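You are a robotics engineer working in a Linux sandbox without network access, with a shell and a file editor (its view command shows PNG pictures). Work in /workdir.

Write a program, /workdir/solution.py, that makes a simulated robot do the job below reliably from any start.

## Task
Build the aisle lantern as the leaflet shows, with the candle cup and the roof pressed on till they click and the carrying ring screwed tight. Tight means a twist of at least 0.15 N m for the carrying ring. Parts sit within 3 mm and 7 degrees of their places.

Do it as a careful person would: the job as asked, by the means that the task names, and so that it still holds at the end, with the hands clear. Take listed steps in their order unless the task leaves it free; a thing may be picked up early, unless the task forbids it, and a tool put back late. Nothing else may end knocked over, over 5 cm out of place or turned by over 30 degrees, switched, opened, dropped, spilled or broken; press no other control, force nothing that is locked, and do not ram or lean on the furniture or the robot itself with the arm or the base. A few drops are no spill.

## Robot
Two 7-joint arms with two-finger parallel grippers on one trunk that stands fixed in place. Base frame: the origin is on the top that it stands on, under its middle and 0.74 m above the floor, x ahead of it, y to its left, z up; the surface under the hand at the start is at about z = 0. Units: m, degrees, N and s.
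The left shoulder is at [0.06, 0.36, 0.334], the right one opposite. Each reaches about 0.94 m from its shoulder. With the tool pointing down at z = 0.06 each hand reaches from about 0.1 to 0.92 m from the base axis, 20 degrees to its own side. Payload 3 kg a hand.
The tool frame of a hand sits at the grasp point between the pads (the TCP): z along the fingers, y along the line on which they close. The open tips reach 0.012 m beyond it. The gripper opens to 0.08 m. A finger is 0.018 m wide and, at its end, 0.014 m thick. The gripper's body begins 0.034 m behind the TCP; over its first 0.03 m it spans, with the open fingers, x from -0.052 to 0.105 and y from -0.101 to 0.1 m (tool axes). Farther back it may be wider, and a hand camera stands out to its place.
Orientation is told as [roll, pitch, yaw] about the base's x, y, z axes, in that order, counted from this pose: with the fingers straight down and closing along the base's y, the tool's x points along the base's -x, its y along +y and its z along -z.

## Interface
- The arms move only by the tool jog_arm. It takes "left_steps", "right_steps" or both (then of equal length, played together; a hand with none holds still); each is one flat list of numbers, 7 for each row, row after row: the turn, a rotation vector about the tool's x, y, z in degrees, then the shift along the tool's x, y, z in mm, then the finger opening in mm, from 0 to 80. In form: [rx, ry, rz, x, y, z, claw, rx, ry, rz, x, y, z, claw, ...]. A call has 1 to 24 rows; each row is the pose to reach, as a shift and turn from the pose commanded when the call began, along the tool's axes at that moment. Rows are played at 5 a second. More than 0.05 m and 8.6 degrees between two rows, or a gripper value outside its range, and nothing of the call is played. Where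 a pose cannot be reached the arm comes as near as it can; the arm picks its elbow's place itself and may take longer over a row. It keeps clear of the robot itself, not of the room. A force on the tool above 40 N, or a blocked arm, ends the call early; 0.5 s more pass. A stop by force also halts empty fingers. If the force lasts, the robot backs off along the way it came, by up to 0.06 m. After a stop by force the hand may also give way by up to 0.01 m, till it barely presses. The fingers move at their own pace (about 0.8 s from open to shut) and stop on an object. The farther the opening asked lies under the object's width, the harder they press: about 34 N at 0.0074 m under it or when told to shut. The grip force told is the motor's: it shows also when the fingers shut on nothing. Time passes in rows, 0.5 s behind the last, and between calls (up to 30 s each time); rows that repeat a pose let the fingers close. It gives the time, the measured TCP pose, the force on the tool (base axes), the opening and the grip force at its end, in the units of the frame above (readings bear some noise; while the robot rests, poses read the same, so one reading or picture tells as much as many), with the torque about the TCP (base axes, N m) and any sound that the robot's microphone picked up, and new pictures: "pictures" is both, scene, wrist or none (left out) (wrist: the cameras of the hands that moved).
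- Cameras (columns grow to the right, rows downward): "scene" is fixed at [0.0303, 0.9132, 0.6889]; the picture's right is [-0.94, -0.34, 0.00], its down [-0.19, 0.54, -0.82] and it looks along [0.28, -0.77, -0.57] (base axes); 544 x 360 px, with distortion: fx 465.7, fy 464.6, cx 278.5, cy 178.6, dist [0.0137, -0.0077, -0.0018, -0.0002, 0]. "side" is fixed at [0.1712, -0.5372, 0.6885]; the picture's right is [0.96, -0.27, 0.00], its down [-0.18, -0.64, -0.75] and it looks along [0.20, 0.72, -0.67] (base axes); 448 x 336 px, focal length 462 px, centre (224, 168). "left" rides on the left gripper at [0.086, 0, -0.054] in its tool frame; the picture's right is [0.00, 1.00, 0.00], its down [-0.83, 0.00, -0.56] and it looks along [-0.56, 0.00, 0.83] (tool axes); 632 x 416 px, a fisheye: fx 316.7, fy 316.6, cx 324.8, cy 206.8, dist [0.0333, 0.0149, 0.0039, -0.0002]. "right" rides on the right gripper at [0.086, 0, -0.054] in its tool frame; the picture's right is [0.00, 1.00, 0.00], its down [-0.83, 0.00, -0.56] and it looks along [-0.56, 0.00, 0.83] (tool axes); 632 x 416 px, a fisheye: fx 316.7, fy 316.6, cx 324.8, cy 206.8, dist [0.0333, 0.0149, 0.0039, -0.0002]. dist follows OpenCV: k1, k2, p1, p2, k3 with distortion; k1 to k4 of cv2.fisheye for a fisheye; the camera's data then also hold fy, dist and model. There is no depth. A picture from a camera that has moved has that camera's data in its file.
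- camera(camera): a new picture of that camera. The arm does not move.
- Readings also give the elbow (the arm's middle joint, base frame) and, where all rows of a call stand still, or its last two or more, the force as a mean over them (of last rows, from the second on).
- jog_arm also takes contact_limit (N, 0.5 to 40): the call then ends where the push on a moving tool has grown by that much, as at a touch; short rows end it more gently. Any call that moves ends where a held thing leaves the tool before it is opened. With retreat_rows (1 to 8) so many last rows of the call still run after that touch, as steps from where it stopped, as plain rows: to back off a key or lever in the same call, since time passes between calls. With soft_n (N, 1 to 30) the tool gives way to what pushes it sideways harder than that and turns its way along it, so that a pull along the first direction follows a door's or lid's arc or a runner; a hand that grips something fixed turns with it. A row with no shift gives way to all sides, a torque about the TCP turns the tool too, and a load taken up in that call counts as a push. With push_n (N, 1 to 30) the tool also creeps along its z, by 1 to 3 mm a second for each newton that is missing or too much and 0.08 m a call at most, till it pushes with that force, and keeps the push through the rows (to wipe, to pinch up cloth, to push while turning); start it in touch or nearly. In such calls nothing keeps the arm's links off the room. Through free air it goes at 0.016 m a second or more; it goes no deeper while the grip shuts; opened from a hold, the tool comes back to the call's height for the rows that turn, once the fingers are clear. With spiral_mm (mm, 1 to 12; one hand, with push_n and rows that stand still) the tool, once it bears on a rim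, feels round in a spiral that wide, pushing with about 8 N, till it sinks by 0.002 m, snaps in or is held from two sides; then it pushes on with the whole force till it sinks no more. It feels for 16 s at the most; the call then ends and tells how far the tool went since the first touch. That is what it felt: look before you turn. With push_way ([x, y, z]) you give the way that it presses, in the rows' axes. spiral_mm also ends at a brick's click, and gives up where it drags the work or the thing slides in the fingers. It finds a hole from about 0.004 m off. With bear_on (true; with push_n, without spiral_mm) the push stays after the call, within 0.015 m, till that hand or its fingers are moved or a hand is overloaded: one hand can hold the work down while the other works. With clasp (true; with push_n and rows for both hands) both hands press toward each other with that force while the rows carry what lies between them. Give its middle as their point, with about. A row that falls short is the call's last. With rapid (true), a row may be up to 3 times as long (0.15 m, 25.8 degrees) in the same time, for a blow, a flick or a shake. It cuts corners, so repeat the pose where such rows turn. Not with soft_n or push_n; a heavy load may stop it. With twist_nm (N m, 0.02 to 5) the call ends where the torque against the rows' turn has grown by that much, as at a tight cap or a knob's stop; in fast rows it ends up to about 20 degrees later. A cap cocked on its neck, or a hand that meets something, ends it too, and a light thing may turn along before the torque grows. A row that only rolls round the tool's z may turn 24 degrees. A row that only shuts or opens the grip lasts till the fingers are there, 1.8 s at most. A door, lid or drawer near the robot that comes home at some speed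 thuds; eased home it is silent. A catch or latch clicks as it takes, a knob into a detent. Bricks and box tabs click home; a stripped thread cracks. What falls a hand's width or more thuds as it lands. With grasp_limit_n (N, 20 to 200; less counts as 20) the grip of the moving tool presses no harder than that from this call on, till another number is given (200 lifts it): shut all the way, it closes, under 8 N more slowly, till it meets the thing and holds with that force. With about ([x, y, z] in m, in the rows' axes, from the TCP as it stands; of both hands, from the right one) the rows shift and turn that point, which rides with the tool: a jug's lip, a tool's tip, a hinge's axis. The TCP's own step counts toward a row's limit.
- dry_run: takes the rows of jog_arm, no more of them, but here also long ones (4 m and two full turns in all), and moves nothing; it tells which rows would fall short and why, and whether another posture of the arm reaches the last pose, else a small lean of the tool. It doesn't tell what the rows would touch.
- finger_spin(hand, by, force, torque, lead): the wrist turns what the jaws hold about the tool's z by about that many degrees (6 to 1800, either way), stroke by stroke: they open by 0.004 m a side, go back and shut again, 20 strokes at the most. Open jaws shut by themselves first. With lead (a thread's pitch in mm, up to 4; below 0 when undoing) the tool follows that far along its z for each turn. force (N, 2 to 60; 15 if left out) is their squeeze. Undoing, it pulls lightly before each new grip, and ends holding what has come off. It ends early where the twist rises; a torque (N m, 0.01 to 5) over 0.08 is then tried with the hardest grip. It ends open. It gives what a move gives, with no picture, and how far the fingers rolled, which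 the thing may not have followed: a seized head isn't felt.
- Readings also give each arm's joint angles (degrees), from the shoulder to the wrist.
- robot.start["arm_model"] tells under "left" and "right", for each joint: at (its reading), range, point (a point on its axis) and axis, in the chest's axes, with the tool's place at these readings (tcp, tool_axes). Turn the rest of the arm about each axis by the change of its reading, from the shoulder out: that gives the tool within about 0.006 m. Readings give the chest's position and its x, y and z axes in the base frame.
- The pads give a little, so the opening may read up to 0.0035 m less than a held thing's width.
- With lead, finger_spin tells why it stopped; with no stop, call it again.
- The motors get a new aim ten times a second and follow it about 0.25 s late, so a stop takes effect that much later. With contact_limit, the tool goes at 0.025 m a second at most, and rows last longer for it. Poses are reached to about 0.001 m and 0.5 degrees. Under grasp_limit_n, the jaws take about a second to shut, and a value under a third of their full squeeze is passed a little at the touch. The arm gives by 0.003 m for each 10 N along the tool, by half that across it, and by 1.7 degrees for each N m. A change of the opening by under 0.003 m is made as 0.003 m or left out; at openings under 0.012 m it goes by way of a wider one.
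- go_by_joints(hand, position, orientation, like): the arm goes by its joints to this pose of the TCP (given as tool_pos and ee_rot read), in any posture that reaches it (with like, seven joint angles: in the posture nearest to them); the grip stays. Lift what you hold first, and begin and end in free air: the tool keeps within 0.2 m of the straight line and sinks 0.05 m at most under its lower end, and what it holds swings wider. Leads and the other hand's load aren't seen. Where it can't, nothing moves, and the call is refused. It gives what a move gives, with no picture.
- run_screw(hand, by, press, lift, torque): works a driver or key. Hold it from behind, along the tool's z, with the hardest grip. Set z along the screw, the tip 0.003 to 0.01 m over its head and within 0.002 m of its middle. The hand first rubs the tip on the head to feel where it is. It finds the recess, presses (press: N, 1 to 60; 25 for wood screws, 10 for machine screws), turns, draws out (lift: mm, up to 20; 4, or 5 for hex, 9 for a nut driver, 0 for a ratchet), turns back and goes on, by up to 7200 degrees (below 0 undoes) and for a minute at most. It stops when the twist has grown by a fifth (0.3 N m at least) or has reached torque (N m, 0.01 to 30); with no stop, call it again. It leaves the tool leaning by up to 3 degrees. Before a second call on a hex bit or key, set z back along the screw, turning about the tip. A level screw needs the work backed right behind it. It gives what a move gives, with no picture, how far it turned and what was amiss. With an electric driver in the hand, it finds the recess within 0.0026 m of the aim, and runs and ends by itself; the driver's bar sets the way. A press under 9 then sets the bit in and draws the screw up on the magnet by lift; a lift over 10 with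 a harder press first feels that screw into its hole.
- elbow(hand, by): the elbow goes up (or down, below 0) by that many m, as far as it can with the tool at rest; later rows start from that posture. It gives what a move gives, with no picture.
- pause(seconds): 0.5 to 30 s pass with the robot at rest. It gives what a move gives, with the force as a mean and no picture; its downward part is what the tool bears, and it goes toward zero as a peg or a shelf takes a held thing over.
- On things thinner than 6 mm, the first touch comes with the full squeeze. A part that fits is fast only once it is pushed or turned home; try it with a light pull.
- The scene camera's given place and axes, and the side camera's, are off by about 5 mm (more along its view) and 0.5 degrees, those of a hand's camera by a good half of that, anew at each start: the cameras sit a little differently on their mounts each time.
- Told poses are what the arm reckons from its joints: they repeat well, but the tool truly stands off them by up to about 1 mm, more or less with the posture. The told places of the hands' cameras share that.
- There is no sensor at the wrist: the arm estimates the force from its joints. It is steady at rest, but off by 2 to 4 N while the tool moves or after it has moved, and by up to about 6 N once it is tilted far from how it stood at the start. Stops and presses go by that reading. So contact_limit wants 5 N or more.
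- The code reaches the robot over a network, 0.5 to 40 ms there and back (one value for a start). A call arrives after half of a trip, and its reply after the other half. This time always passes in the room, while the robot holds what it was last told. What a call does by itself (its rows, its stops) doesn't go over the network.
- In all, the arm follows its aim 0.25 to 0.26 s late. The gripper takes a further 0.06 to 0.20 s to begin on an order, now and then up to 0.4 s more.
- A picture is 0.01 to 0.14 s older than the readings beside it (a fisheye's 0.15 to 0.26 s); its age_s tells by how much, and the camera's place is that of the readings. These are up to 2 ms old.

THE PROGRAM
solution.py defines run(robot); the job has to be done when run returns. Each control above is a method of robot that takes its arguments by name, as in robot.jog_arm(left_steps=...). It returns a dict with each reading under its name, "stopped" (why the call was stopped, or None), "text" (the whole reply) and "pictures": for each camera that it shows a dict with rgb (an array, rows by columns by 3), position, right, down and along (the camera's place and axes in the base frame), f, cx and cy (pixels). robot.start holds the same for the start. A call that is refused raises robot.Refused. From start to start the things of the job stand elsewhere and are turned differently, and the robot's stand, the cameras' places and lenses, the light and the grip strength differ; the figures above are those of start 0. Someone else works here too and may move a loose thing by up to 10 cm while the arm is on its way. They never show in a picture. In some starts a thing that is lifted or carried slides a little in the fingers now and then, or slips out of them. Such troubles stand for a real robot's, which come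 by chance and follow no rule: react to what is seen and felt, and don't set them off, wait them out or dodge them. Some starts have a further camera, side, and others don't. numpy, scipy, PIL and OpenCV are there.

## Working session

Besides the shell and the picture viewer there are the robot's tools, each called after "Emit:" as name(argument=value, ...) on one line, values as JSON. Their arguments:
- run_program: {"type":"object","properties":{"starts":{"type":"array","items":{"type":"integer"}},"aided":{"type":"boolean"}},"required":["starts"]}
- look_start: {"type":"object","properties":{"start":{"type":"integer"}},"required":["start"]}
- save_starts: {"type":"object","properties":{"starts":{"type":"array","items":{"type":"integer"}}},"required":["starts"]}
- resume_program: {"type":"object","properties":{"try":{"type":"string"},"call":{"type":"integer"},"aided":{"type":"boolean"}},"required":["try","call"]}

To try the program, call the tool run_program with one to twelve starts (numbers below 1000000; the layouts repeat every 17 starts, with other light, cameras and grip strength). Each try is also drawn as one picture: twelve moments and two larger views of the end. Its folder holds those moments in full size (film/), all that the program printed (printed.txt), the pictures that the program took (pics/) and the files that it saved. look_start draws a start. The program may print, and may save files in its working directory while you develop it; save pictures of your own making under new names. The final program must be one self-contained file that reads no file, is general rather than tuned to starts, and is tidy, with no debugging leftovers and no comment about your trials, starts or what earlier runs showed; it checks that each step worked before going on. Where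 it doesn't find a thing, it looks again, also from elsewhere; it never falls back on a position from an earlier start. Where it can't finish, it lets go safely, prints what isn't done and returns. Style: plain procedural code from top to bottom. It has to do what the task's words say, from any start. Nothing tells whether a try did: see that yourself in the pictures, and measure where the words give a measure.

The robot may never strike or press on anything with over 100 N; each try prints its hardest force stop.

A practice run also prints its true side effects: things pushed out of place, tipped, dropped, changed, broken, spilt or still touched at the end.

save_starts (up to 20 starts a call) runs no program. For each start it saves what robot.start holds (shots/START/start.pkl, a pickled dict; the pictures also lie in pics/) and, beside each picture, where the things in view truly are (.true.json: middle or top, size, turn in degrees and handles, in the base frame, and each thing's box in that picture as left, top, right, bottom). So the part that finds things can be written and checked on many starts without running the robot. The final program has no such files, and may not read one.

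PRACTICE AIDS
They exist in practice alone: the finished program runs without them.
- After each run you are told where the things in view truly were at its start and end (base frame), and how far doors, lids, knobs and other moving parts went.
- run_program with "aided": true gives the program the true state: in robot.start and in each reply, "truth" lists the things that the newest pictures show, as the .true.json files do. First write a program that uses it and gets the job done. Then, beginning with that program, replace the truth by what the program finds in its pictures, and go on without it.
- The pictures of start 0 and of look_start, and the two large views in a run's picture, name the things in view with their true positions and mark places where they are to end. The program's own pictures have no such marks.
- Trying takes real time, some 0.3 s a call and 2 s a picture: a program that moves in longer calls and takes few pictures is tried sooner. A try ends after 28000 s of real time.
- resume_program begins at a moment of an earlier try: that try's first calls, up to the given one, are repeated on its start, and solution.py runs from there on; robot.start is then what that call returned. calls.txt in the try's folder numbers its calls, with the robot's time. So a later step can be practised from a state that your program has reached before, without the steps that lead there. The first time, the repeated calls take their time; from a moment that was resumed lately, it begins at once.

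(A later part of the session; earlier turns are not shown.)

```bash
cd /workdir; cat src/p4_arms.py src/p5_world.py
```

```text
# ---------------------------------------------------------------- the arms and the room around them

# Boxes in the tool frame (mm): body, its thicker back, rear box, camera, flange and the knob on it.
HAND_BOXES = np.array([(-23, 23, -102, 102, -70, -34), (-32, 32, -102, 102, -126, -70), (-52, -23, -18, 18, -79, -41),
                       (23, 105, -16, 16, -92, -38), (-44, 44, -44, 44, -160, -100),
                       (-72, -20, -72, 72, -160, -100)]) / 1000
# Balls (x, y, z, radius) round the mast between the arms.
MAST = np.array([(0, 0, 0.02, 0.052), (0.033, 0, 0.09, 0.04), (-0.06, 0, 0.09, 0.04)]
                + [(-0.01, 0, z, 0.028) for z in np.arange(0.06, 1.2, 0.025)])


def read_arm(start, hand):
    """The arm's joints in the base frame, and balls (link, place, radius) that cover its links."""
    model = start["arm_model"][hand]
    chest, axes = np.array(start["chest position"]), np.array(start["chest axes"])
    points, directions = np.array(model["point"]) @ axes + chest, unit(np.array(model["axis"]) @ axes)
    tool = np.eye(4)
    tool[:3, :3] = Rotation.from_matrix((np.array(model["tool_axes"]) @ axes).T).as_matrix()
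    tool[:3, 3] = np.array(model["tcp"]) @ axes + chest
    shoulder, upper, elbow, wrist = points[1], points[2], points[3], points[5]
    forearm = directions[4] * np.sign(directions[4] @ (wrist - elbow))
    balls = [(0, (*shoulder[:2], z), 0.075) for z in (0.02, 0.08, 0.14, 0.2, 0.26)]
    balls += [(0, (*shoulder[:2], 0), 0.1)]
    balls += [(1, shoulder + side * 0.06 * directions[1], 0.072) for side in (-1, 0, 1)]
    balls += [(2, shoulder + part * (upper - shoulder), 0.068) for part in (0.25, 0.5, 0.75)]
    balls += [(3, elbow + side * 0.05 * directions[3], 0.066) for side in (-1, 1)]
    balls += [(4, wrist - back * forearm, 0.062) for back in (0.36, 0.29, 0.22)]
    balls += [(5, wrist - back * forearm + out * directions[5], radius)
              for back, out, radius in ((0.15, 0.06, 0.045), (0.08, 0.075, 0.045), (0, 0.075, 0.056), (0, 0, 0.056))]
    balls += [(6, carried(tool, np.array([0, 0, -back])), 0.052) for back in (0.18, 0.24)]
    balls += [(7, carried(tool, np.array(place)), radius) for place, radius in (
        ((0, 0, -0.11), 0.065), ((0, 0.065, -0.08), 0.055), ((0, -0.065, -0.08), 0.055), ((0.075, 0, -0.065), 0.04),
        ((0, 0.025, -0.015), 0.035), ((0, -0.025, -0.015), 0.035))]
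    links, places, radii = (np.array(column) for column in zip(*balls))
    low, high = np.array(model["range"], float).T
    return SimpleNamespace(at=np.array(model["at"]), low=low, high=high, points=points, axes=directions, tool=tool,
                           links=links, places=places, radii=radii)


def link_motions(arm, postures):
    """How each link has moved from where the arm's model shows it: postures x 8 x 4 x 4."""
    turns = np.radians(postures - arm.at)[:, :, None] * arm.axes
    steps = np.tile(np.eye(4), (len(postures), 8, 1, 1))
    steps[:, 1:, :3, :3] = Rotation.from_rotvec(turns.reshape(-1, 3)).as_matrix().reshape(-1, 7, 3, 3)
    steps[:, 1:, :3, 3] = arm.points - np.einsum("njab,jb->nja", steps[:, 1:, :3, :3], arm.points)
    for link in range(2, 8):
        steps[:, link] = steps[:, link - 1] @ steps[:, link]
    return steps


def tool_poses(arm, postures):
    return link_motions(arm, postures)[:, 7] @ arm.tool


def ball_places(arm, motions):
    motions = motions[:, arm.links]
    return np.einsum("nkab,kb->nka", motions[..., :3, :3], arm.places) + motions[..., :3, 3]


def solve(arm, poses, postures):
    """Postures that reach the poses, found from the given ones, and whether they do."""
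    for _ in range(40):
        motions = link_motions(arm, postures)
        tools = motions[:, 7] @ arm.tool
        spin = Rotation.from_matrix(poses[:, :3, :3] @ tools[:, :3, :3].transpose(0, 2, 1)).as_rotvec()
        error = np.hstack([poses[:, :3, 3] - tools[:, :3, 3], 0.3 * spin])
        size = np.linalg.norm(error, axis=1)
        if size.max() < 1e-4:
            break
        axes = np.einsum("njab,jb->nja", motions[:, :7, :3, :3], arm.axes)
        points = np.einsum("njab,jb->nja", motions[:, :7, :3, :3], arm.points) + motions[:, :7, :3, 3]
        effect = np.dstack([np.cross(axes, tools[:, None, :3, 3] - points), 0.3 * axes])
        error *= np.minimum(1, 0.1 / (size + 1e-9))[:, None]
        free = np.ones(postures.shape + (1,))
        for _ in range(2):
            gain = np.linalg.solve((effect * free).transpose(0, 2, 1) @ effect + 4e-4 * np.eye(6), error[:, :, None])
            wanted = postures + np.degrees(effect * free @ gain)[:, :, 0]
            free[(wanted < arm.low + 3) | (wanted > arm.high - 3)] = 1e-3
        postures = np.clip(wanted, arm.low + 3, arm.high - 3)
    return postures, size < 1e-3


def plain_postures(arm, poses, swing=0):
    """Rough postures for the poses: the elbow up or swung aside, the wrist not flipped."""
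    wrists = poses[:, :3, 3] - 0.21 * poses[:, :3, 2] - arm.points[1]
    side = np.sign(arm.axes[0, 2])
    far = np.clip((np.hypot(wrists[:, 0], wrists[:, 1]) - 0.3) / 0.45, 0, 1)[:, None]
    postures = (1 - far) * np.array([0, 0, 0, 155, 0, 25, 0]) + far * np.array([0, 50, 0, 65, 0, 65, 0])
    postures[:, 0] = side * (heading(wrists.T) - swing)
    postures[:, 2] = side * swing
    rest = tool_poses(arm, postures)[:, :3, :3].transpose(0, 2, 1) @ poses[:, :3, :3]
    roll = np.degrees(np.arctan2(rest[:, 1, 0] - rest[:, 0, 1], rest[:, 0, 0] + rest[:, 1, 1]))
    middle = (arm.low[6] + arm.high[6]) / 2
    postures[:, 6] = (roll * np.sign(arm.axes[6] @ arm.tool[:3, 2]) - middle + 180) % 360 - 180 + middle
    return np.clip(postures, arm.low + 3, arm.high - 3)


def strain(arm, postures):
    """Grows as joints come near their limits, the elbow straightens or the wrist twists."""
    room = np.minimum(postures - arm.low, arm.high - postures)
    return (np.sum(np.maximum(0, 1 - room / [20, 20, 20, 14, 20, 20, 25]) ** 2, axis=-1)
            + np.maximum(0, (48 - postures[..., 3]) / 20) ** 2 + (postures[..., 4] / 120) ** 2)


def tool_of(job, hand):
    return shift(*job.now[hand + "_tool_pos"]) @ turn("xyz", job.now[hand + "_ee_rot"]) @ DOWN


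def posture_of(job, hand):
    return np.array(job.now[hand + "_joint angles"])


def load_box(load):
    """The box in the tool frame that a held thing fills."""
    points = carried(load.in_tool, shape_of(load.name).shell)
    return np.column_stack([points.min(axis=0), points.max(axis=0)]).ravel()


def surroundings(job, hand, skip=(), other_posture=None):
    """Balls (x, y, z, radius) for the things, the mast and the other arm. Without a posture for that arm,
    only the part counts that it cannot turn away."""
    held = [load.name for load in job.held.values()]
    shells = [carried(pose, shape_of(name).shell) for name, pose in job.things.items()
              if name not in held and name not in skip]
    other = job.arms[OTHER[hand]]
    posture = posture_of(job, OTHER[hand]) if other_posture is None else other_posture
    balls = np.column_stack([ball_places(other, link_motions(other, posture[None]))[0], other.radii + 0.02])
    if other_posture is None:
        balls = balls[np.linalg.norm(balls[:, :2] - other.points[0, :2], axis=1) < 0.02]
        balls = balls[balls[:, 2] < other.points[1, 2] + 0.01]
    return np.vstack([np.column_stack([shell, np.zeros(len(shell))]) for shell in shells] + [MAST, balls])


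def clearance(job, hand, postures, around, opening=0.08, load=None):
    """For each posture, the least gap between the arm, with what it holds, and everything else."""
    arm = job.arms[hand]
    half = opening / 2
    fingers = [(-0.01, 0.01, side * half, side * (half + width), back, front) for side in (-1, 1)
               for width, back, front in ((0.015, -0.007, 0.012), (0.021, -0.015, -0.007), (0.028, -0.034, -0.015))]
    boxes = np.vstack([HAND_BOXES, fingers] + ([] if load is None else [load])).reshape(-1, 3, 2)
    middles, halves = boxes.mean(axis=2), np.abs(np.diff(boxes, axis=2)[:, :, 0]) / 2
    signs = np.array(list(itertools.product((-1, 1), repeat=3)))
    corners = (middles[:, None] + halves[:, None] * signs).reshape(-1, 3)
    motions = link_motions(arm, postures)
    outer, inner = (arm.links >= 3) & (arm.links <= 6), arm.links <= 2
    gaps = []
    for tool, balls in zip(motions[:, 7] @ arm.tool, ball_places(arm, motions)):
        own = np.column_stack([balls[inner], arm.radii[inner]])
        points = np.vstack([around, own])
        local = (points[:, :3] - tool[:3, 3]) @ tool[:3, :3]
        near = np.all(np.abs(local) < 0.2 + points[:, 3:], axis=1)
        beyond = np.maximum(np.abs(local[near, None] - middles) - halves, 0)
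        placed = carried(tool, corners)
        gaps.append(min(
            np.min(np.linalg.norm(beyond, axis=2) - points[near, 3:], initial=0.1),
            np.min(cdist(balls[outer], around[:, :3]) - around[:, 3] - arm.radii[outer, None]),
            np.min(cdist(balls[arm.links == 6], own[:, :3]) - own[:, 3] - arm.radii[arm.links == 6, None]),
            np.min(job.wall[3] - balls[outer] @ job.wall[:3] - arm.radii[outer]),
            np.min(job.wall[3] - placed @ job.wall[:3]),
            np.min(balls[outer, 2] - arm.radii[outer]), np.min(placed[:8 * len(HAND_BOXES), 2])))
    return np.array(gaps)


# ---------------------------------------------------------------- moving


def jog(job, hand, rows, **options):
    """Plays rows of (step, opening), with steps as difference() gives them. Returns False if it was stopped."""
    flat = [float(value) for step, opening in rows
            for value in (*np.degrees(step[3:]), *(step[:3] * 1000), opening * 1000)]
    job.now = job.robot.jog_arm(**{hand + "_steps": flat}, **options)
    job.opening[hand] = rows[-1][1]
    job.aim[hand] = nudged(job.aim[hand], rows[-1][0])
    if job.now["stopped"] or "push_n" in options or not arrived(job, hand, job.aim[hand]):
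        job.aim[hand] = tool_of(job, hand)
    job.clicked |= "snap" in job.now["text"] or "click" in job.now["text"]
    check_loads(job)
    return not job.now["stopped"]


def arrived(job, hand, pose):
    error = difference(tool_of(job, hand), pose)
    return np.linalg.norm(error[:3]) < 0.003 and np.linalg.norm(error[3:]) < 0.02


def check_loads(job):
    """Raises Trouble if a hand has lost what it held."""
    for hand, load in list(job.held.items()):
        if job.now[hand + "_grip_width"] < load.width / 2:
            del job.held[hand]
            raise Trouble(f"the {load.name} slipped out of the fingers")


def pass_through(job, hand, poses, **options):
    """Takes the tool through some poses, a row for each. Returns False if it was stopped on the way."""
    return jog(job, hand, [(difference(job.aim[hand], pose), job.opening[hand]) for pose in poses], **options)


def move(job, hand, pose, speed=0.2, **options):
    """Takes the tool to a pose in a straight line. Returns False if it was stopped on the way."""
    first = job.aim[hand]
    step = difference(first, pose)
    count = int(max(np.linalg.norm(step[:3]) * 5 / speed, np.degrees(np.linalg.norm(step[3:])) / 7)) + 1
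    poses = [nudged(first, step * part) for part in np.minimum(np.arange(1, count + 2) / count, 1)]
    for start in range(0, len(poses), 24):
        rows = poses[start:start + 24]
        if not pass_through(job, hand, rows, **options) or distance(job.aim[hand], rows[-1]) > 0.008:
            return False
    return True


def move_freely(job, hand, pose, speed=0.2):
    """A straight move through free air that has to arrive."""
    if not any(move(job, hand, pose, speed) and arrived(job, hand, pose) for _ in range(2)):
        raise Trouble(f"the {hand} hand fell short of its aim")


def rise(job, hand, height):
    """Takes the tool straight up to that height, if it is lower."""
    tool = job.aim[hand]
    if tool[2, 3] < height - 0.003:
        move(job, hand, shift(z=height - tool[2, 3]) @ tool, 0.1)


def set_opening(job, hand, opening, **options):
    jog(job, hand, [(np.zeros(6), opening)], **options)


def swing(job, hand, posture, pose=None):
    """Goes by the joints to a posture, in stretches short enough to keep near the straight line."""
    arm = job.arms[hand]
    first = posture_of(job, hand)
    count = int(np.max(np.abs(posture - first) / [45, 45, 60, 60, 90, 90, 360])) + 1
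    for stretch in range(1, count + 1):
        like = first + (posture - first) * stretch / count
        aim = pose if stretch == count and pose is not None else tool_poses(arm, like[None])[0]
        angles = Rotation.from_matrix((aim @ DOWN)[:3, :3]).as_euler("xyz", degrees=True)
        try:
            job.now = job.robot.go_by_joints(hand=hand, position=aim[:3, 3].tolist(), orientation=angles.tolist(),
                                             like=like.tolist())
        except job.robot.Refused as refusal:
            raise Trouble(f"the {hand} arm has no way there: {refusal}") from None
        job.aim[hand] = aim if arrived(job, hand, aim) else tool_of(job, hand)
        check_loads(job)
        if job.now["stopped"]:
            raise Trouble(f"the {hand} arm was stopped on its way")


def find_way(job, hand, goal):
    """Postures to pass through so that the arm keeps clear of everything, or None."""
    arm = job.arms[hand]
    ends = np.array([posture_of(job, hand), goal])
    around = surroundings(job, hand, other_posture=posture_of(job, OTHER[hand]))
    load = load_box(job.held[hand]) if hand in job.held else None
    opening = job.now[hand + "_grip_width"]
    lifted = np.array([shift(z=rise) @ pose for rise in (0.06, 0.14, 0.24) for pose in tool_poses(arm, ends)])
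    above, reached = solve(arm, lifted, np.tile(ends, (3, 1)))
    folded = [np.r_[end[0] + end[2], bend, 0, elbow, 0, wrist, end[6]] for end in (*ends, ends.mean(axis=0))
              for bend, elbow, wrist in ((-25, 135, 70), (-30, 110, 100), (-20, 70, 130))]
    stops = np.vstack([ends, above[reached], folded])
    end_gaps = clearance(job, hand, ends, around, opening, load)
    lengths = cdist(stops * [1, 1, 1, 0.8, 0.4, 0.4, 0.2], stops * [1, 1, 1, 0.8, 0.4, 0.4, 0.2]) + 10
    ways = [(0, *middle, 1) for count in (0, 1, 2) for middle in itertools.permutations(range(2, len(stops)), count)]
    ways.sort(key=lambda way: sum(lengths[a, b] for a, b in zip(way, way[1:])))
    gaps = {}
    for wanted in (0.05, 0.025, 0.01):
        for way in ways:
            for a, b in zip(way, way[1:]):
                if (a, b) not in gaps:
                    path = np.linspace(stops[a], stops[b], int(lengths[a, b] / 3) + 2)
                    travelled = cdist(tool_poses(arm, path)[:, :3, 3], tool_poses(arm, ends)[:, :3, 3])
                    allowed = np.min(end_gaps - 0.004 + 0.15 * travelled, axis=1)
                    gaps[a, b] = clearance(job, hand, path, around, opening, load), allowed
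                if np.any(gaps[a, b][0] < np.minimum(wanted, gaps[a, b][1])):
                    break
            else:
                return stops[list(way[1:])]
    return None


def follow(job, hand, posture, pose=None):
    way = find_way(job, hand, posture)
    if way is None:
        raise Trouble(f"no clear way for the {hand} arm")
    for stop in way[:-1]:
        swing(job, hand, stop)
    swing(job, hand, way[-1], pose)


def park(job, hand, others_postures):
    """Stands the arm up over its shoulder, turned so that it is clear of the other arm in those postures."""
    now = posture_of(job, hand)
    postures = np.array([(angle, -15, 0, 45, 0, 150, now[6]) for angle in range(-90, 91, 15)], float)
    gaps = clearance(job, hand, postures, surroundings(job, hand))
    for index, posture in enumerate(postures):
        around = surroundings(job, OTHER[hand], job.things, posture)
        gaps[index] = min(gaps[index], clearance(job, OTHER[hand], others_postures, around).min())
    goal = postures[np.argmax(np.minimum(gaps, 0.05) - np.abs(postures[:, 0] - now[0]) / 20000)]
    if np.max(np.abs(goal - now)) > 10:
        follow(job, hand, goal)


def travel(job, hand, pose, postures):
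    """Takes the tool to a pose in the first of the postures, with the other arm clear of them all."""
    park(job, OTHER[hand], np.vstack([postures, posture_of(job, hand)]))
    follow(job, hand, postures[0], pose)


def postures_for(job, hand, poses):
    """For each pose the least strained posture that reaches it, and that strain (infinite if none does)."""
    arm = job.arms[hand]
    swings = (0, 50, -50)
    postures, reached = solve(arm, np.tile(poses, (len(swings), 1, 1)),
                              np.vstack([plain_postures(arm, poses, angle) for angle in swings]))
    costs = np.where(reached, strain(arm, postures), np.inf).reshape(len(swings), -1) + np.abs(swings)[:, None] / 200
    best = np.argmin(costs, axis=0), np.arange(len(poses))
    return postures.reshape(len(swings), -1, 7)[best], costs[best]


# ---------------------------------------------------------------- keeping track of the things

STATIONS = {"left": (0.36, 0.27, 0.36), "right": (0.33, -0.13, 0.36)}
PANES = ["pane 1", "pane 2", "pane 3", "pane 4"]


def group_of(job, name):
    """The things that move along with this one."""
    return next((group for group in (job.lantern, job.rack) if name in group), [name])


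def relocate(job, name, pose):
    change = pose @ inverse(job.things[name])
    for member in group_of(job, name):
        job.things[member] = change @ job.things[member]


def standing(job, but=()):
    """The shapes and poses of the things that are not in a hand."""
    held = [load.name for load in job.held.values()]
    return [(shape_of(name), pose) for name, pose in job.things.items() if name not in held and name not in but]


def footprints(job, but):
    """Points of the table that other things and the robot stand on."""
    feet = [grid_of(arm.points[0, :2], 0.05, 0.02) for arm in job.arms.values()] + [grid_of(np.zeros(2), 0.03, 0.02)]
    return np.vstack(feet + [carried(pose, form.shell)[:, :2] for form, pose in standing(job, but)])


def measure_load(view, load):
    """Finds how a held thing sits between the fingers now; it may have slid or swung in them."""
    form = shape_of(load.name)
    spread = (0.002, 0.0004, 0.002, 0.01, 0.04, 0.01)
    pose, match = fit(view, form, view.tool @ load.in_tool, view.tool, spread, view.blockers)
    if match < 0.45:
        for x, z, pitch in itertools.product((0, -0.004, 0.004), (0, 0.004, 0.008), (0, -3, 3, -7, 7)):
            guess = view.tool @ shift(x, 0, z) @ turn("y", pitch) @ load.in_tool
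            other, other_match = fit(view, form, guess, view.tool, spread, view.blockers)
            if other_match > match + 0.03:
                pose, match = other, other_match
    if match > 0.2:
        load.in_tool = inverse(view.tool) @ pose
    return match


def measure_pane(view, load):
    """A held pane shows only its edge, so it is the two ends of that edge which tell how it sits."""
    pose = fit(view, SHAPES["pane"], view.tool @ load.in_tool, view.tool, (1e-6, 0.0005, 1e-6, 0.005, 1e-6, 0.005),
               view.blockers)[0]
    side = np.sign(carried(inverse(pose), view.camera[:3, 3])[0])
    ends = np.array([(0.0485, 0, 0), (0.0485, 0, 0.123), (0.0415, 0, 0.123)]) * [side, 1, 1]
    marks = pixels_of(view, carried(pose, ends))
    rows = np.arange(marks[0, 1] - 40, marks[2, 1] + 40, 0.1)
    line = np.column_stack([np.polyval(np.polyfit(marks[:, 1], marks[:, 0], 1), rows), rows])
    before, after = (sampled(view.lab, line + (0, offset)) for offset in (-1, 1))
    beyond = sampled(view.lab, line - (0, 3))
    pale = np.hypot(beyond[:, 1], beyond[:, 2]) < 0.2 * (beyond[:, 0] + 16)
    change = np.linalg.norm((after - before) * CHANNEL_WEIGHTS, axis=1)
    paired = np.minimum(change, 2 * np.interp(rows + marks[2, 1] - marks[1, 1], rows, ndimage.maximum_filter(change, 60)))
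    merits = np.array([(after - before)[:, 1:] @ (0.5, 1) * pale, change + paired])
    merits *= np.exp(-((rows - marks[:2, 1:]) / 25) ** 2)
    found, clear = rows[np.argmax(merits, axis=1)], merits.max(axis=1) > 5

    def moved(step):
        return shift(step[0], 0, step[1]) @ turn("y", step[2])

    def misfit(step):
        ends_seen = pixels_of(view, carried(view.tool @ moved(step) @ inverse(view.tool) @ pose, ends[:2]))
        return np.r_[(ends_seen[:, 1] - found) * clear * 2, step / (0.001, 0.001, 0.7)]

    load.in_tool = moved(least_squares(misfit, np.zeros(3), x_scale=(0.001, 0.001, 1)).x) @ inverse(view.tool) @ pose


def take_view(job, hand):
    """A picture from the camera of a hand at rest."""
    job.now = job.robot.pause(seconds=0.5)
    check_loads(job)
    view = read_view(job.robot.camera(camera=hand)["pictures"][hand])
    view.hand, view.tool = hand, tool_of(job, hand)
    view.camera = view.tool @ job.mounts[hand]
    view.blockers = [(hand_shape(job.now[hand + "_grip_width"]), view.tool)]
    if hand in job.held:
        load = job.held[hand]
        (measure_pane if kind_of(load.name) == "pane" else measure_load)(view, load)
        view.blockers.append((shape_of(load.name), view.tool @ load.in_tool))
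    view.maps = colour_maps(view, table_behind(view, job.table, view.blockers))
    return view


def identify(job, views, name, rests, middle, reach):
    """The pose at which the thing best explains colours and edges in the views, or None if it does so nowhere."""
    form, last = shape_of(name), job.things.get(name)
    group = group_of(job, name)
    if last is None:
        riders = [("pane", slot) for slot in SLOTS if name == "block"]
    else:
        riders = [(rider, inverse(last) @ job.things[rider]) for rider in group if rider != name]
    same_colour = [(rider, pose) for rider, pose in riders if shape_of(rider).colour == form.colour]
    whole = joined([(name, np.eye(4))] + same_colour) if same_colour else form
    guesses = [(0, guess) for guess in search(views, whole, rests, middle, reach, footprints(job, group))]
    best, best_score = None, 0
    for bonus, guess in ([] if last is None else [(0.05, last)]) + guesses:
        view = max(views, key=lambda view: likeness([view], whole, guess[None])[0] / distance(guess, view.camera))
        blockers = view.blockers + standing(job, group) + [(shape_of(rider), guess @ pose) for rider, pose in riders]
        pose, match = fit_on_table(view, form, guess, blockers, kind_of(name) in PERIODS)
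        score = match + likeness(views, whole, pose[None])[0]
        if (score > 0.75 or bonus and match > 0.36) and score + bonus > best_score:
            best, best_score = pose, score + bonus
    return best


def rests_of(name):
    """The ways in which a thing can lie on the table."""
    if name == "ring":
        return [turn("z", angle) @ rest for rest in RING_RESTS for angle in range(0, 360, 30)]
    return [turn("z", angle) for angle in range(0, PERIODS.get(name, 1), 15)]


def locate(job, views, name):
    """Looks for a thing round the place where it was last. Returns whether it was found."""
    last = job.things[name]
    middle = carried(last, (shape_of(name).low + shape_of(name).high) / 2)[:2]
    rests = rests_of(name)
    if name in ("frame", "roof", "block"):
        rests = [turn("z", angle) @ last for angle in (0, -12, 12, -24, 24, -36, 36)]
    pose = identify(job, views, name, rests, middle, 0.12)
    if pose is not None:
        relocate(job, name, pose)
    return pose is not None


def discover(job, views, name):
    """Looks for a thing all over the table. Returns whether it was found."""
    pose = identify(job, views, name, rests_of(name), (0.38, 0.05), (0.38, 0.6))
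    if pose is not None:
        job.things[name] = pose
    return pose is not None


def look_round(job, hand, place):
    """Four views from a place over the table, with the wrist rolled on by a quarter turn each time."""
    arm = job.arms[hand]
    postures, costs = postures_for(job, hand, (shift(*place) @ DOWN)[None])
    if np.isinf(costs[0]):
        return []
    postures = np.repeat(postures, 4, axis=0)
    postures[:, 6] = (arm.low[6] + arm.high[6]) / 2 + np.array([-135, -45, 45, 135])
    travel(job, hand, None, postures)
    views = [take_view(job, hand)]
    for posture in postures[1:]:
        follow(job, hand, posture)
        views.append(take_view(job, hand))
    return views


def set_mount(job, hand, mount, views):
    job.mounts[hand] = mount
    for view in views:
        view.camera = view.tool @ mount
        view.maps = colour_maps(view, table_behind(view, job.table, view.blockers))


def first_survey(job):
    """Finds the table and every thing on it, and how the cameras sit on the hands."""
    views = {hand: look_round(job, hand, STATIONS[hand]) for hand in HANDS}
    everything = views["left"] + views["right"]
    job.table, job.wall = find_table(everything)
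    for hand in HANDS:
        mounts = [mount_by_fingers(view, job.now[hand + "_grip_width"]) for view in views[hand][:2]]
        set_mount(job, hand, max(mounts, key=lambda result: result[1])[0], views[hand])
    names = [name for name in SHAPES if name != "pane"]
    missing = [name for name in names if not discover(job, everything, name)]
    for hand in HANDS:
        set_mount(job, hand, tilt_of_camera(views[hand], job.things) @ job.mounts[hand], views[hand])
    for hand, place in (("right", (0.42, 0.1, 0.33)), ("left", (0.42, 0.4, 0.36)), ("right", (0.42, -0.32, 0.33))):
        if missing:
            everything += look_round(job, hand, place)
            missing = [name for name in missing if not discover(job, everything, name)]
    if set(missing) - {"leaflet"}:
        raise Trouble("cannot find the " + ", the ".join(missing))
    job.rack += PANES
    job.things.update({pane: job.things["block"] @ slot for pane, slot in zip(PANES, SLOTS)})


def find_again(job, name):
    """Looks from several places for a thing that is not where it was."""
    views = []
    first, second = HANDS if job.things[name][1, 3] > 0.05 else HANDS[::-1]
    for hand, place in ((first, STATIONS[first]), (second, STATIONS[second]), ("right", (0.42, 0.1, 0.36))):
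        views += look_round(job, hand, place)
        if locate(job, views, name) or (len(views) > 4 and group_of(job, name) == [name] and discover(job, views, name)):
            return
    raise Trouble(f"cannot find the {name}")
```

```bash
cd /workdir; cat src/p6_plan.py src/p7_hands.py
```

```text
# ---------------------------------------------------------------- choosing grips

LIFT = 0.14
# For each thing: its width where it is gripped, the opening before the grip and the squeeze in N.
GRIPPED = {"frame": (0.014, 0.034, 200), "cup": (0.0445, 0.062, 200), "candle": (0.0355, 0.054, 20),
           "pane": (0.003, 0.022, 200), "roof": (0.0356, 0.056, 200), "hood": (0.0535, 0.072, 200),
           "ring": (0.027, 0.044, 200)}
# The grip on the ring's loop for screwing, in the ring's frame.
LOOP_GRIP = shift(z=0.047) @ DOWN


def grips_for(name, pose, goals, for_building):
    """Pairs of effort and tool pose in the thing's own frame, the plainest first. A pitch raises the camera."""
    kind = kind_of(name)
    if kind == "frame":
        # Pushed by a post at its back, the frame digs its front edge into the table.
        ahead = unit(carried(inverse(pose), goals[0][:3, 3]))
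        grips = [(0.8 - ahead @ post[:3, 3] / 0.07, shift(z=0.124) @ post @ turn("z", yaw) @ DOWN)
                 for post in (turn("z", corner) @ shift(0.052, 0.052) for corner in QUARTERS) for yaw in QUARTERS
                 if ahead @ post[:3, 3] > -0.01]
    elif kind == "ring":
        # The other hand needs the side of the loop free, so for building the camera is turned or raised from there.
        nut = shift(*carried(pose, np.array([0, 0, 0.0056]))[:2], 0.0155) @ turn("z", heading(pose[:3, 2]))
        ways = [(0, 0), (180, 30), (180, 45)] + ([] if for_building else [(180, 0), (180, 15), (0, 20), (0, 40)])
        grips = [(pitch / 30 + abs(askew) / 20, inverse(pose) @ nut @ turn("yz", (pitch, yaw + askew)) @ DOWN)
                 for yaw, pitch in ways for askew in ((0,) if for_building else (0, -20, 20))]
    else:
        height = {"cup": 0.038, "candle": 0.036, "pane": 0.114, "roof": 0.063, "hood": 0.013}[kind]
        pitches = (0,) if for_building and kind in ("cup", "candle", "roof") else (0, 15, 30, 42, 52)
        grips = [(pitch / 30 + abs(aside) * 40, shift(aside, 0, height) @ turn("y", pitch) @ DOWN)
                 for pitch in pitches for aside in ((0, 0.02, -0.02) if kind == "pane" else (0,))]
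    return sorted(grips, key=lambda grip: grip[0])


def alike(name, poses):
    """All the poses in which a thing looks as it does in one of these."""
    period = 360 if name == "frame" else PERIODS.get(kind_of(name), 15)
    return np.array([pose @ turn("z", angle) for pose in poses for angle in range(0, 360, period)])


def height_over(goal):
    """From how far up a thing is lowered to a goal, so that it clears the frame's posts."""
    return max(0.08, 0.16 - goal[2, 3])


def best_reach(job, hand, name, poses, grip, height):
    """The easiest of the thing's poses at which to hold it in that grip, coming down from that height, or None."""
    tools = poses @ grip
    postures, costs = postures_for(job, hand, tools)
    paths = [postures]
    for part in (0.5, 1):
        postures, reached = solve(job.arms[hand], shift(z=part * height) @ tools, postures)
        costs = np.where(reached, np.maximum(costs, strain(job.arms[hand], postures)), np.inf)
        paths.insert(0, postures)
    costs += np.abs(postures - posture_of(job, hand)).mean(axis=1) / 500
    around = surroundings(job, hand, [name])
    best = None
    for index in np.argsort(costs):
        if costs[index] >= (best.cost if best else 2.5):
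            break
        path = np.array(paths)[:, index]
        gap = clearance(job, hand, path, around, GRIPPED[kind_of(name)][1]).min()
        cost = costs[index] + 0.01 / np.clip(gap, 1e-4, 0.03) - 1 / 3
        if gap > 0.003 and cost < (best.cost if best else np.inf):
            best = SimpleNamespace(hand=hand, cost=cost, pose=poses[index], tool=tools[index], postures=path,
                                   height=height)
    return best


def plan_grip(job, name, pose, goals, hands=HANDS, for_building=True):
    """The easiest way to grip a thing at that pose with which it can also be put at one of the goals, or None."""
    best = None
    for (effort, grip), hand in itertools.product(grips_for(name, pose, goals, for_building), hands):
        if best and best.cost < effort + 0.15:
            break
        plan = best_reach(job, hand, name, alike(name, [pose]), grip, LIFT)
        if plan and goals:
            arrival = best_reach(job, hand, name, alike(name, goals), grip, height_over(goals[0]))
            plan.cost += arrival.cost if arrival else np.inf
        if plan and plan.cost + effort < (best.cost if best else np.inf):
            best = plan
            best.cost += effort
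    return best


def free_places(job, name):
    """Poses at which a thing can be put aside, the roomiest first."""
    if kind_of(name) == "pane":
        slots = [job.things["block"] @ slot for slot in SLOTS]
        return [slot for slot in slots if all(distance(slot, job.things[pane]) > 0.02 for pane in job.rack[1:])]
    places = grid_of((0.4, 0.05), (0.2, 0.4), 0.02)
    room = cKDTree(footprints(job, [name])).query(places)[0] - 1.42 * shape_of(name).high[0]
    room = np.minimum(room, np.min(-places @ job.table[:, :2].T - job.table[:, 2], axis=1) - 0.12)
    merit = np.minimum(room, 0.08) - 0.15 * np.linalg.norm(places - (0.38, 0), axis=1)
    chosen = []
    for index in np.argsort(-merit):
        if room[index] > 0.02 and all(np.linalg.norm(places[index] - other) > 0.07 for other in chosen):
            chosen.append(places[index])
    if name == "ring":
        rest = turn("z", -heading(job.things[name][:3, 2])) @ shift(*-job.things[name][:2, 3]) @ job.things[name]
        return [shift(*place) @ turn("z", yaw) @ rest for place in chosen[:5] for yaw in QUARTERS]
    return [shift(*place) for place in chosen[:8]]


def roomier_place(job, hemmed=None):
    """The pose to slide the frame to, away from the arms, the mast and a thing that it hems in, or None."""
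    frame = job.things["frame"]
    steps = grid_of(np.zeros(2), 0.15, 0.006)
    places = frame[:2, 3] + steps
    posts = np.array([arm.points[0, :2] for arm in job.arms.values()] + [(0, 0)])
    lack = np.max(np.array([0.275, 0.275, 0.25]) - cdist(places, posts), axis=1).clip(0)
    if hemmed:
        lack += (0.3 - np.linalg.norm(places - job.things[hemmed][:2, 3], axis=1)).clip(0) / 2
    here = np.argmin(np.linalg.norm(steps, axis=1))
    others = np.vstack([carried(inverse(frame) @ pose, form.shell) for form, pose in standing(job, job.lantern)])
    tree = cKDTree(others[:, :2])
    gaps = np.min([tree.query(part * steps @ frame[:2, :2], p=np.inf)[0] for part in np.linspace(0, 1, 12)], axis=0)
    free = gaps > min(0.08, gaps[here] - 0.001)
    best = np.argmin(np.where(free, 5 * lack + np.linalg.norm(steps, axis=1), np.inf))
    return shift(*steps[best]) @ frame if lack[here] - lack[best] > 0.012 else None


def blocker_of(job, name):
    """The loose neighbour whose absence would help most to grip a thing."""
    loose = [other for other in ("cup", "candle", "roof", "hood", "ring") if other not in job.lantern + [name]]
    if not set(job.lantern) & set(PANES) and roomier_place(job, name) is not None:
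        loose.append("frame")
    costs = {}
    for other in loose:
        away = distance(job.things[other], job.things[name])
        if away < 0.25:
            without = SimpleNamespace(**vars(job))
            without.things = {key: pose for key, pose in job.things.items() if key not in group_of(job, other)}
            plan = plan_grip(without, name, job.things[name], [], for_building=False)
            costs[other] = (plan.cost if plan else 10) + away
    if not costs:
        raise Trouble(f"the hands cannot get at the {name}")
    return min(costs, key=costs.get)


def plan_screwing(job, hand):
    """Postures with the tool upright over the stud, the wrist rolled from one end of its range to the other in the
    way that tightens, or None if the hand has no room for that."""
    arm = job.arms[hand]
    plan = best_reach(job, hand, "ring", alike("hood", [job.things["frame"]]), shift(z=0.215) @ LOOP_GRIP, 0.08)
    if plan is None or plan.cost > 1.5:
        return None
    postures = np.repeat(plan.postures[-1:], 31, axis=0)
    postures[:, 6] = np.linspace(arm.low[6] + 12, arm.high[6] - 12, 31)[::int(np.sign(arm.axes[6] @ arm.tool[:3, 2]))]
    return postures if clearance(job, hand, postures, surroundings(job, hand, ["ring"])).min() > 0.003 else None


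def plan_hand_over(job, giver):
    """The easiest postures for the giver to hold the ring out and for the taker to stand off from its loop."""
    taker = OTHER[giver]
    side = 1 if taker == "left" else -1
    toward_giver = -job.held[giver].in_tool[2, :3]
    rings = np.array([shift(x, -0.03 * side, z) @ turn("zxz", (90 - heading(toward_giver), tilt, 90 + 90 * side + yaw))
                      for x in (0.36, 0.44) for z in (0.34, 0.42) for yaw in (-25, 0, 25) for tilt in (45, 65, 85)])
    offers = rings @ inverse(job.held[giver].in_tool)
    giving, effort = postures_for(job, giver, offers)
    gaps = clearance(job, giver, giving, surroundings(job, giver))
    best = None
    for grip in (LOOP_GRIP, turn("z", 180) @ LOOP_GRIP):
        if grip[:2, 0] @ unit(toward_giver[:2]) > 0.3:
            continue
        taking, costs = postures_for(job, taker, rings @ grip)
        waiting, reached = solve(job.arms[taker], rings @ grip @ shift(z=-0.12), taking)
        costs = np.where(reached, effort + np.maximum(costs, strain(job.arms[taker], waiting)), np.inf)
        for index in np.argsort(costs)[:12]:
            gap = clearance(job, taker, waiting[index, None], surroundings(job, taker, other_posture=giving[index]), 0.024)
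            cost = costs[index] + 0.01 / np.clip(min(gap[0], gaps[index]), 1e-4, 0.04)
            if cost < (best.cost if best else 5):
                best = SimpleNamespace(cost=cost, grip=grip, offer=offers[index], giving=giving[index],
                                       waiting=waiting[index])
    return best


# ---------------------------------------------------------------- taking things and putting them down


def anchor_of(job, name):
    """The thing that shows best where this one is."""
    group = group_of(job, name)
    return "roof" if "roof" in group else group[0]


def look_for(job, hand, name):
    """Finds a thing anew in a picture. Returns how far it is from where it was thought to be."""
    anchor = anchor_of(job, name)
    before = job.things[anchor]
    if not locate(job, [take_view(job, hand)], anchor):
        rise(job, hand, 0.3)
        find_again(job, anchor)
        return np.inf
    points = shape_of(anchor).shell
    return np.linalg.norm(carried(job.things[anchor], points) - carried(before, points), axis=1).max()


def tool_for(job, hand, name, spot, height=0.0):
    """The tool's pose that brings the load, or else the tool itself, that high over a spot on a thing."""
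    grip = inverse(job.held[hand].in_tool) if hand in job.held else np.eye(4)
    return shift(z=height) @ job.things[name] @ spot @ grip


def close_in(job, plan, name, spot, low):
    """Goes to a low height over a spot on a thing and checks its place by sight. Returns False if it has moved."""
    hand = plan.hand
    travel(job, hand, shift(z=plan.height) @ plan.tool, plan.postures)
    moved = look_for(job, hand, name)
    if moved > 0.012:
        return False
    if moved > 0.004:
        move_freely(job, hand, tool_for(job, hand, name, spot, plan.height))
    for _ in range(3):
        if not move(job, hand, tool_for(job, hand, name, spot, low), contact_limit=10):
            break
        if look_for(job, hand, name) > 0.012:
            break
        if distance(tool_for(job, hand, name, spot, low), job.aim[hand]) < 0.0025:
            return True
    rise(job, hand, plan.tool[2, 3] + plan.height)
    return False


def grasp(job, hand, name, in_tool, width, squeeze):
    """Shuts the fingers on a thing. Returns False, with the fingers open again, if they do not find its width."""
    opening = job.opening[hand]
    set_opening(job, hand, 0, grasp_limit_n=squeeze)
    found = job.now[hand + "_grip_width"]
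    if abs(found - width) > min(0.003, 0.6 * width):
        print("grasp found", found)
        set_opening(job, hand, opening)
        return False
    job.held[hand] = SimpleNamespace(name=name, in_tool=in_tool, width=found, opening=opening)
    return True


def release(job, hand):
    load = job.held.pop(hand)
    job.things[load.name] = tool_of(job, hand) @ load.in_tool
    set_opening(job, hand, load.opening)


def take(job, name, plan):
    """Grips a thing as planned. Returns False, with the hand up again, if that has to be planned anew."""
    hand = plan.hand
    width, opening, squeeze = GRIPPED[kind_of(name)]
    grip = inverse(job.things[name]) @ plan.tool
    top = carried(job.things[name], shape_of(name).shell)[:, 2].max()
    set_opening(job, hand, opening)
    if not close_in(job, plan, name, grip, top + 0.025 - plan.tool[2, 3]):
        return False
    if move(job, hand, job.things[name] @ grip, contact_limit=8):
        if grasp(job, hand, name, inverse(plan.tool) @ plan.pose, width, squeeze):
            return True
    rise(job, hand, plan.tool[2, 3] + plan.height)
    return False


def lift(job, hand):
    """Lifts what the hand has gripped off its place."""
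    rise(job, hand, job.aim[hand][2, 3] + LIFT)
    if job.held[hand].name in job.rack:
        job.rack.remove(job.held[hand].name)


def put_down(job, hand, spots):
    """Sets the load down at the first of the spots that the hand can reach."""
    load = job.held[hand]
    take_view(job, hand)
    for spot in spots:
        plan = best_reach(job, hand, load.name, alike(load.name, [spot]), inverse(load.in_tool), LIFT)
        if plan:
            travel(job, hand, shift(z=LIFT) @ plan.tool, plan.postures)
            take_view(job, hand)
            move(job, hand, shift(z=-0.001) @ plan.pose @ inverse(load.in_tool), contact_limit=6)
            if distance(tool_of(job, hand) @ load.in_tool, plan.pose) < 0.005:
                release(job, hand)
                job.things[load.name] = plan.pose
                if kind_of(load.name) == "pane":
                    job.rack.append(load.name)
            rise(job, hand, plan.tool[2, 3] + LIFT)
            if hand not in job.held:
                return
    raise Trouble(f"no place to put the {load.name} down")


def slide_frame(job, goal):
    """Slides the frame over the table by one of its posts."""
    plan = plan_grip(job, "frame", job.things["frame"], [goal])
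    if plan is None:
        raise Trouble("no grip on the frame")
    if take(job, "frame", plan):
        hand = plan.hand
        load = job.held.pop(hand)
        move(job, hand, shift(z=0.002) @ job.aim[hand])
        move(job, hand, shift(z=0.002) @ goal @ inverse(load.in_tool), contact_limit=15)
        frame = tool_of(job, hand) @ load.in_tool
        relocate(job, "frame", shift(*frame[:2, 3]) @ turn("z", heading(frame[:3, 0])))
        move(job, hand, job.things["frame"] @ inverse(load.in_tool), contact_limit=8)
        set_opening(job, hand, load.opening)
        rise(job, hand, plan.tool[2, 3] + LIFT)
        look_for(job, hand, "frame")


def move_aside(job, name, spots):
    """Moves a thing to one of the spots, or else moves what keeps the hands from it."""
    if plan_grip(job, name, job.things[name], [], for_building=False):
        for spot in spots:
            plan = plan_grip(job, name, job.things[name], [spot], for_building=False)
            if plan:
                if take(job, name, plan):
                    lift(job, plan.hand)
                    put_down(job, plan.hand, [spot] + free_places(job, name))
                return
    blocker = blocker_of(job, name)
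    if blocker == "frame":
        slide_frame(job, roomier_place(job, name))
    else:
        move_aside(job, blocker, free_places(job, blocker))


def fetch(job, name, seats, hands=HANDS):
    """Lifts a thing in a grip with which it can be put into one of its seats in the frame. Returns the hand."""
    for _ in range(8):
        for hand, load in job.held.items():
            if load.name == name:
                return hand
        goals = [job.things["frame"] @ seat for seat in seats]
        plan = plan_grip(job, name, job.things[name], goals, hands)
        if plan is None:
            move_aside(job, name, (spot for spot in free_places(job, name) if plan_grip(job, name, spot, goals, hands)))
        elif take(job, name, plan):
            lift(job, plan.hand)
    raise Trouble(f"cannot get hold of the {name}")
```

```bash
cd /workdir; cat src/p8_job.py
```

```text
# ---------------------------------------------------------------- building the lantern

# For each part: the height of its foot when it is seated, and how far above that it first meets the lantern.
SEATS = {"cup": (0.018, 0.007), "candle": (0.051, 0.0145), "pane": (0.018, 0.124), "roof": (0.135, 0.007),
         "hood": (0.203, 0.023), "ring": (0.219, 0.007)}


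def seats_for(job, name):
    """The poses in the frame at which a part can go."""
    if name == "ring":
        return [shift(z=SEATS[name][0]) @ turn("z", angle) for angle in range(0, 360, 30)]
    if kind_of(name) != "pane":
        return [shift(z=SEATS[name][0])]
    panes = [job.things[part] for part in job.lantern if kind_of(part) == "pane"]
    return [groove for groove in GROOVES if all(distance(job.things["frame"] @ groove, pane) > 0.02 for pane in panes)]


def height_of_load(job, hand):
    return (tool_of(job, hand) @ job.held[hand].in_tool)[2, 3]


def push(job, hand, force, rows, **options):
    """Presses straight down with that force."""
    down = (-tool_of(job, hand)[2, :3]).tolist()
    jog(job, hand, [(np.zeros(6), job.opening[hand])] * rows, push_n=force, push_way=down, **options)


def ease(job, hand):
    """Lets the arm's spring relax until the tool barely presses."""
    excess = job.now[hand + "_ft_force"][2] - 3
    if excess > 1:
        move(job, hand, shift(z=0.0003 * excess) @ job.aim[hand])
        job.aim[hand] = tool_of(job, hand)


def enter_grooves(job, hand, seat):
    """Dips one corner of the pane into its groove and draws it up to that groove's floor, so that the other
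    corner clears its post. Returns False if the pane met something."""
    away = -np.sign((job.things["frame"] @ seat)[:3, 0] @ job.aim[hand][:3, 0])
    steps = ([(-1.5, -7, 3.5)] * 3 + [(-1.5, depth, 3.5) for depth in (-5, -3, -1.5, -0.5, 0.5)]
             + [(along, 0.5, 3.5) for along in (-1.5, -0.5, 0.5, 1, 1)]
             + [(1, depth, 3.5) for depth in (1.5, 2.5, 3.5, 4.5)] + [(0.7, 6, 2.5), (0.4, 8, 1.2), (0, 10, 0), (0, 12, 0)])
    spots = [seat @ shift(away * along / 1000, 0, SEATS["pane"][1] - depth / 1000) @ turn("y", away * tilt)
             for along, depth, tilt in steps]
    return pass_through(job, hand, [tool_for(job, hand, "frame", spot) for spot in spots], contact_limit=7)


def lower(job, hand, seat):
    """Lowers the part in the hand from just over its seat. Returns whether it went down into it."""
    kind = kind_of(job.held[hand].name)
    height, entry = SEATS[kind]
    if kind == "pane":
        if not enter_grooves(job, hand, seat):
            return False
    else:
        move(job, hand, tool_for(job, hand, "frame", seat, entry + 0.005), contact_limit=7)
        if not move(job, hand, tool_for(job, hand, "frame", seat, entry - 0.004), 0.008, contact_limit=7):
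            print("rim", round(height_of_load(job, hand) - height, 4))
            push(job, hand, 10, 5, spiral_mm=3)
            ease(job, hand)
    for limit in (7, 9):
        if height + 0.0025 < height_of_load(job, hand) < height + entry - 0.002:
            move(job, hand, tool_for(job, hand, "frame", seat, -0.0005), contact_limit=limit)
    print(kind, "down", round(height_of_load(job, hand) - height, 4), job.now[hand + "_ft_force"], job.clicked)
    return height_of_load(job, hand) < height + 0.0035


def is_seated(job, hand, seat):
    """Looks whether the part in the hand sits at its seat."""
    look_for(job, hand, "frame")
    error = difference(job.things["frame"] @ seat, tool_of(job, hand) @ job.held[hand].in_tool)
    print(job.held[hand].name, "seated", np.round(error[:3] * 1000, 1), np.round(np.degrees(error[3:]), 1))
    return np.linalg.norm(error[:3]) < 0.004 and np.degrees(np.linalg.norm(error[3:5])) < 5


def insert(job, hand):
    """Sets the part in the hand into its seat, and keeps hold of it. Returns the seat."""
    load = job.held[hand]
    for _ in range(6):
        goals = [job.things["frame"] @ seat for seat in seats_for(job, load.name)]
        plan = best_reach(job, hand, load.name, alike(load.name, goals), inverse(load.in_tool), height_over(goals[0]))
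        if plan is None:
            put_down(job, hand, free_places(job, load.name))
            raise Trouble(f"the {load.name} cannot be set in with this grip")
        seat = inverse(job.things["frame"]) @ plan.pose
        job.clicked = False
        if close_in(job, plan, "frame", seat, SEATS[kind_of(load.name)][1] + 0.008):
            if lower(job, hand, seat) and (job.clicked or is_seated(job, hand, seat)):
                return seat
            rise(job, hand, plan.tool[2, 3] + plan.height)
    raise Trouble(f"the {load.name} does not go in")


def press_home(job, hand, forces):
    """Presses the part in the hand down, harder each time, until it clicks."""
    for force in forces:
        if not job.clicked:
            push(job, hand, force, 12)
            print("pressed", force, job.clicked, round(height_of_load(job, hand), 4), job.now[hand + "_ft_force"])
    if not job.clicked:
        raise Trouble(f"the {job.held[hand].name} did not click")


def install(job, name):
    """Fetches a part and sets it into the lantern."""
    hand = fetch(job, name, seats_for(job, name))
    seat = insert(job, hand)
    if name in ("cup", "roof"):
        press_home(job, hand, (22, 27, 30) if name == "cup" else (28, 30, 30))
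    ease(job, hand)
    release(job, hand)
    job.things[name] = job.things["frame"] @ seat
    job.lantern.append(name)
    rise(job, hand, job.aim[hand][2, 3] + height_over(seat))


def hand_over(job, giver):
    """Passes the ring to the other hand, which takes it by the loop with the nut pointing away."""
    taker = OTHER[giver]
    load = job.held[giver]
    take_view(job, giver)
    plan = plan_hand_over(job, giver)
    if plan is None:
        put_down(job, giver, free_places(job, "ring"))
        raise Trouble("the ring cannot be handed over with this grip")
    set_opening(job, taker, 0.024)
    travel(job, giver, plan.offer, plan.giving[None])
    follow(job, taker, plan.waiting)
    take_view(job, giver)
    view, ring = take_view(job, taker), tool_of(job, giver) @ load.in_tool
    blockers = view.blockers + [(hand_shape(load.width), tool_of(job, giver))]
    fits = [fit(view, SHAPES["ring"], ring @ turn("z", roll), ring, (0.001, 0.001, 0.001, 0.02, 0.02, 0.2), blockers)
            for roll in (0, -20, 20, -40, 40)]
    seen, match = max(fits, key=lambda result: result[1])
    print("ring seen", np.round([f[1] for f in fits], 2), np.round(difference(ring, seen), 4))
    tool = (seen if match > 0.3 else ring) @ plan.grip
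    move_freely(job, taker, tool @ shift(z=-0.04))
    taken = move(job, taker, tool, contact_limit=8) and grasp(job, taker, "ring", inverse(plan.grip), 0.0055, 200)
    if taken:
        release(job, giver)
    move(job, taker, tool @ shift(z=-0.12), 0.1)
    if not taken:
        raise Trouble("the other hand missed the ring")


def screw_down(job, hand):
    """Turns the ring by half turns until it is tight."""
    roll = plan_screwing(job, hand)[:, 6]
    way = np.sign(roll[-1] - roll[0])
    turned = stops = 0
    for _ in range(16):
        job.held[hand].opening = 0.06
        release(job, hand)
        if (posture_of(job, hand)[6] - roll[0]) * way > 180:
            jog(job, hand, [(np.radians([0, 0, 0, 0, 0, -22.5 * min(row, 8)]), 0.06) for row in range(1, 10)])
        look_for(job, hand, "roof")
        foot = max(0.215, 0.219 - 0.00125 * turned / 360)
        yaw = heading(-tool_of(job, hand)[:3, 0])
        move(job, hand, shift(*job.things["roof"][:2, 3], foot) @ turn("z", yaw) @ LOOP_GRIP, contact_limit=8)
        if not grasp(job, hand, "ring", inverse(LOOP_GRIP), 0.0055, 200):
            raise Trouble("the fingers missed the ring's loop")
        before = tool_of(job, hand)
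        t0 = job.now[hand + "_ft_torque"][2]
        stroke = min(180, (roll[-1] - posture_of(job, hand)[6]) * way)
        rows = [(np.radians([0, 0, 0, 0, 0, angle]), 0) for angle in np.linspace(0, stroke, int(stroke / 7.6) + 2)[1:]]
        stopped = not jog(job, hand, rows, push_n=12, twist_nm=0.3)
        angle = (heading(before[:3, 0]) - heading(tool_of(job, hand)[:3, 0]) + 30) % 360 - 30
        turned += angle
        print("stroke", round(stroke), round(angle), round(turned), bool(stopped), round(tool_of(job, hand)[2, 3], 4), job.now[hand + "_ft_force"], t0, job.now[hand + "_ft_torque"])
        ease(job, hand)
        stops = stops + 1 if stopped and turned > 800 else 0
        if stops == 2:
            return
    raise Trouble("the ring does not get tight")


def fit_ring(job):
    """Fetches the ring, sets it on the stud and screws it tight."""
    givers = [OTHER[hand] for hand in HANDS if plan_screwing(job, hand) is not None]
    hand = fetch(job, "ring", [], givers)
    if job.held[hand].width > 0.015:
        hand_over(job, hand)
        hand = OTHER[hand]
    insert(job, hand)
    ease(job, hand)
    screw_down(job, hand)
    take_view(job, hand)
    print("ring foot", height_of_load(job, hand))
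    release(job, hand)
    job.lantern.append("ring")
    rise(job, hand, 0.36)


def make_room(job):
    """Slides the frame out from between the arms' feet if the hands cannot work round it there."""
    for _ in range(4):
        goal = roomier_place(job)
        if goal is None:
            return
        slide_frame(job, goal)


def begin(robot):
    start = robot.start
    job = SimpleNamespace(robot=robot, now=start, arms={hand: read_arm(start, hand) for hand in HANDS}, things={},
                          held={}, opening={hand: start[hand + "_grip_width"] for hand in HANDS},
                          lantern=["frame"], rack=["block"], clicked=False)
    job.aim = {hand: tool_of(job, hand) for hand in HANDS}
    views = {name: read_view(picture) for name, picture in start["pictures"].items()}
    job.mounts = {hand: inverse(tool_of(job, hand)) @ views[hand].camera for hand in HANDS}
    job.table, job.wall = find_table(views.values())
    return job


def run(robot):
    job = begin(robot)
    for hand in HANDS:
        rise(job, hand, 0.4)
    first_survey(job)
    make_room(job)
    for name in ["cup", "candle", *PANES, "roof", "hood"]:
        install(job, name)
    fit_ring(job)
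```

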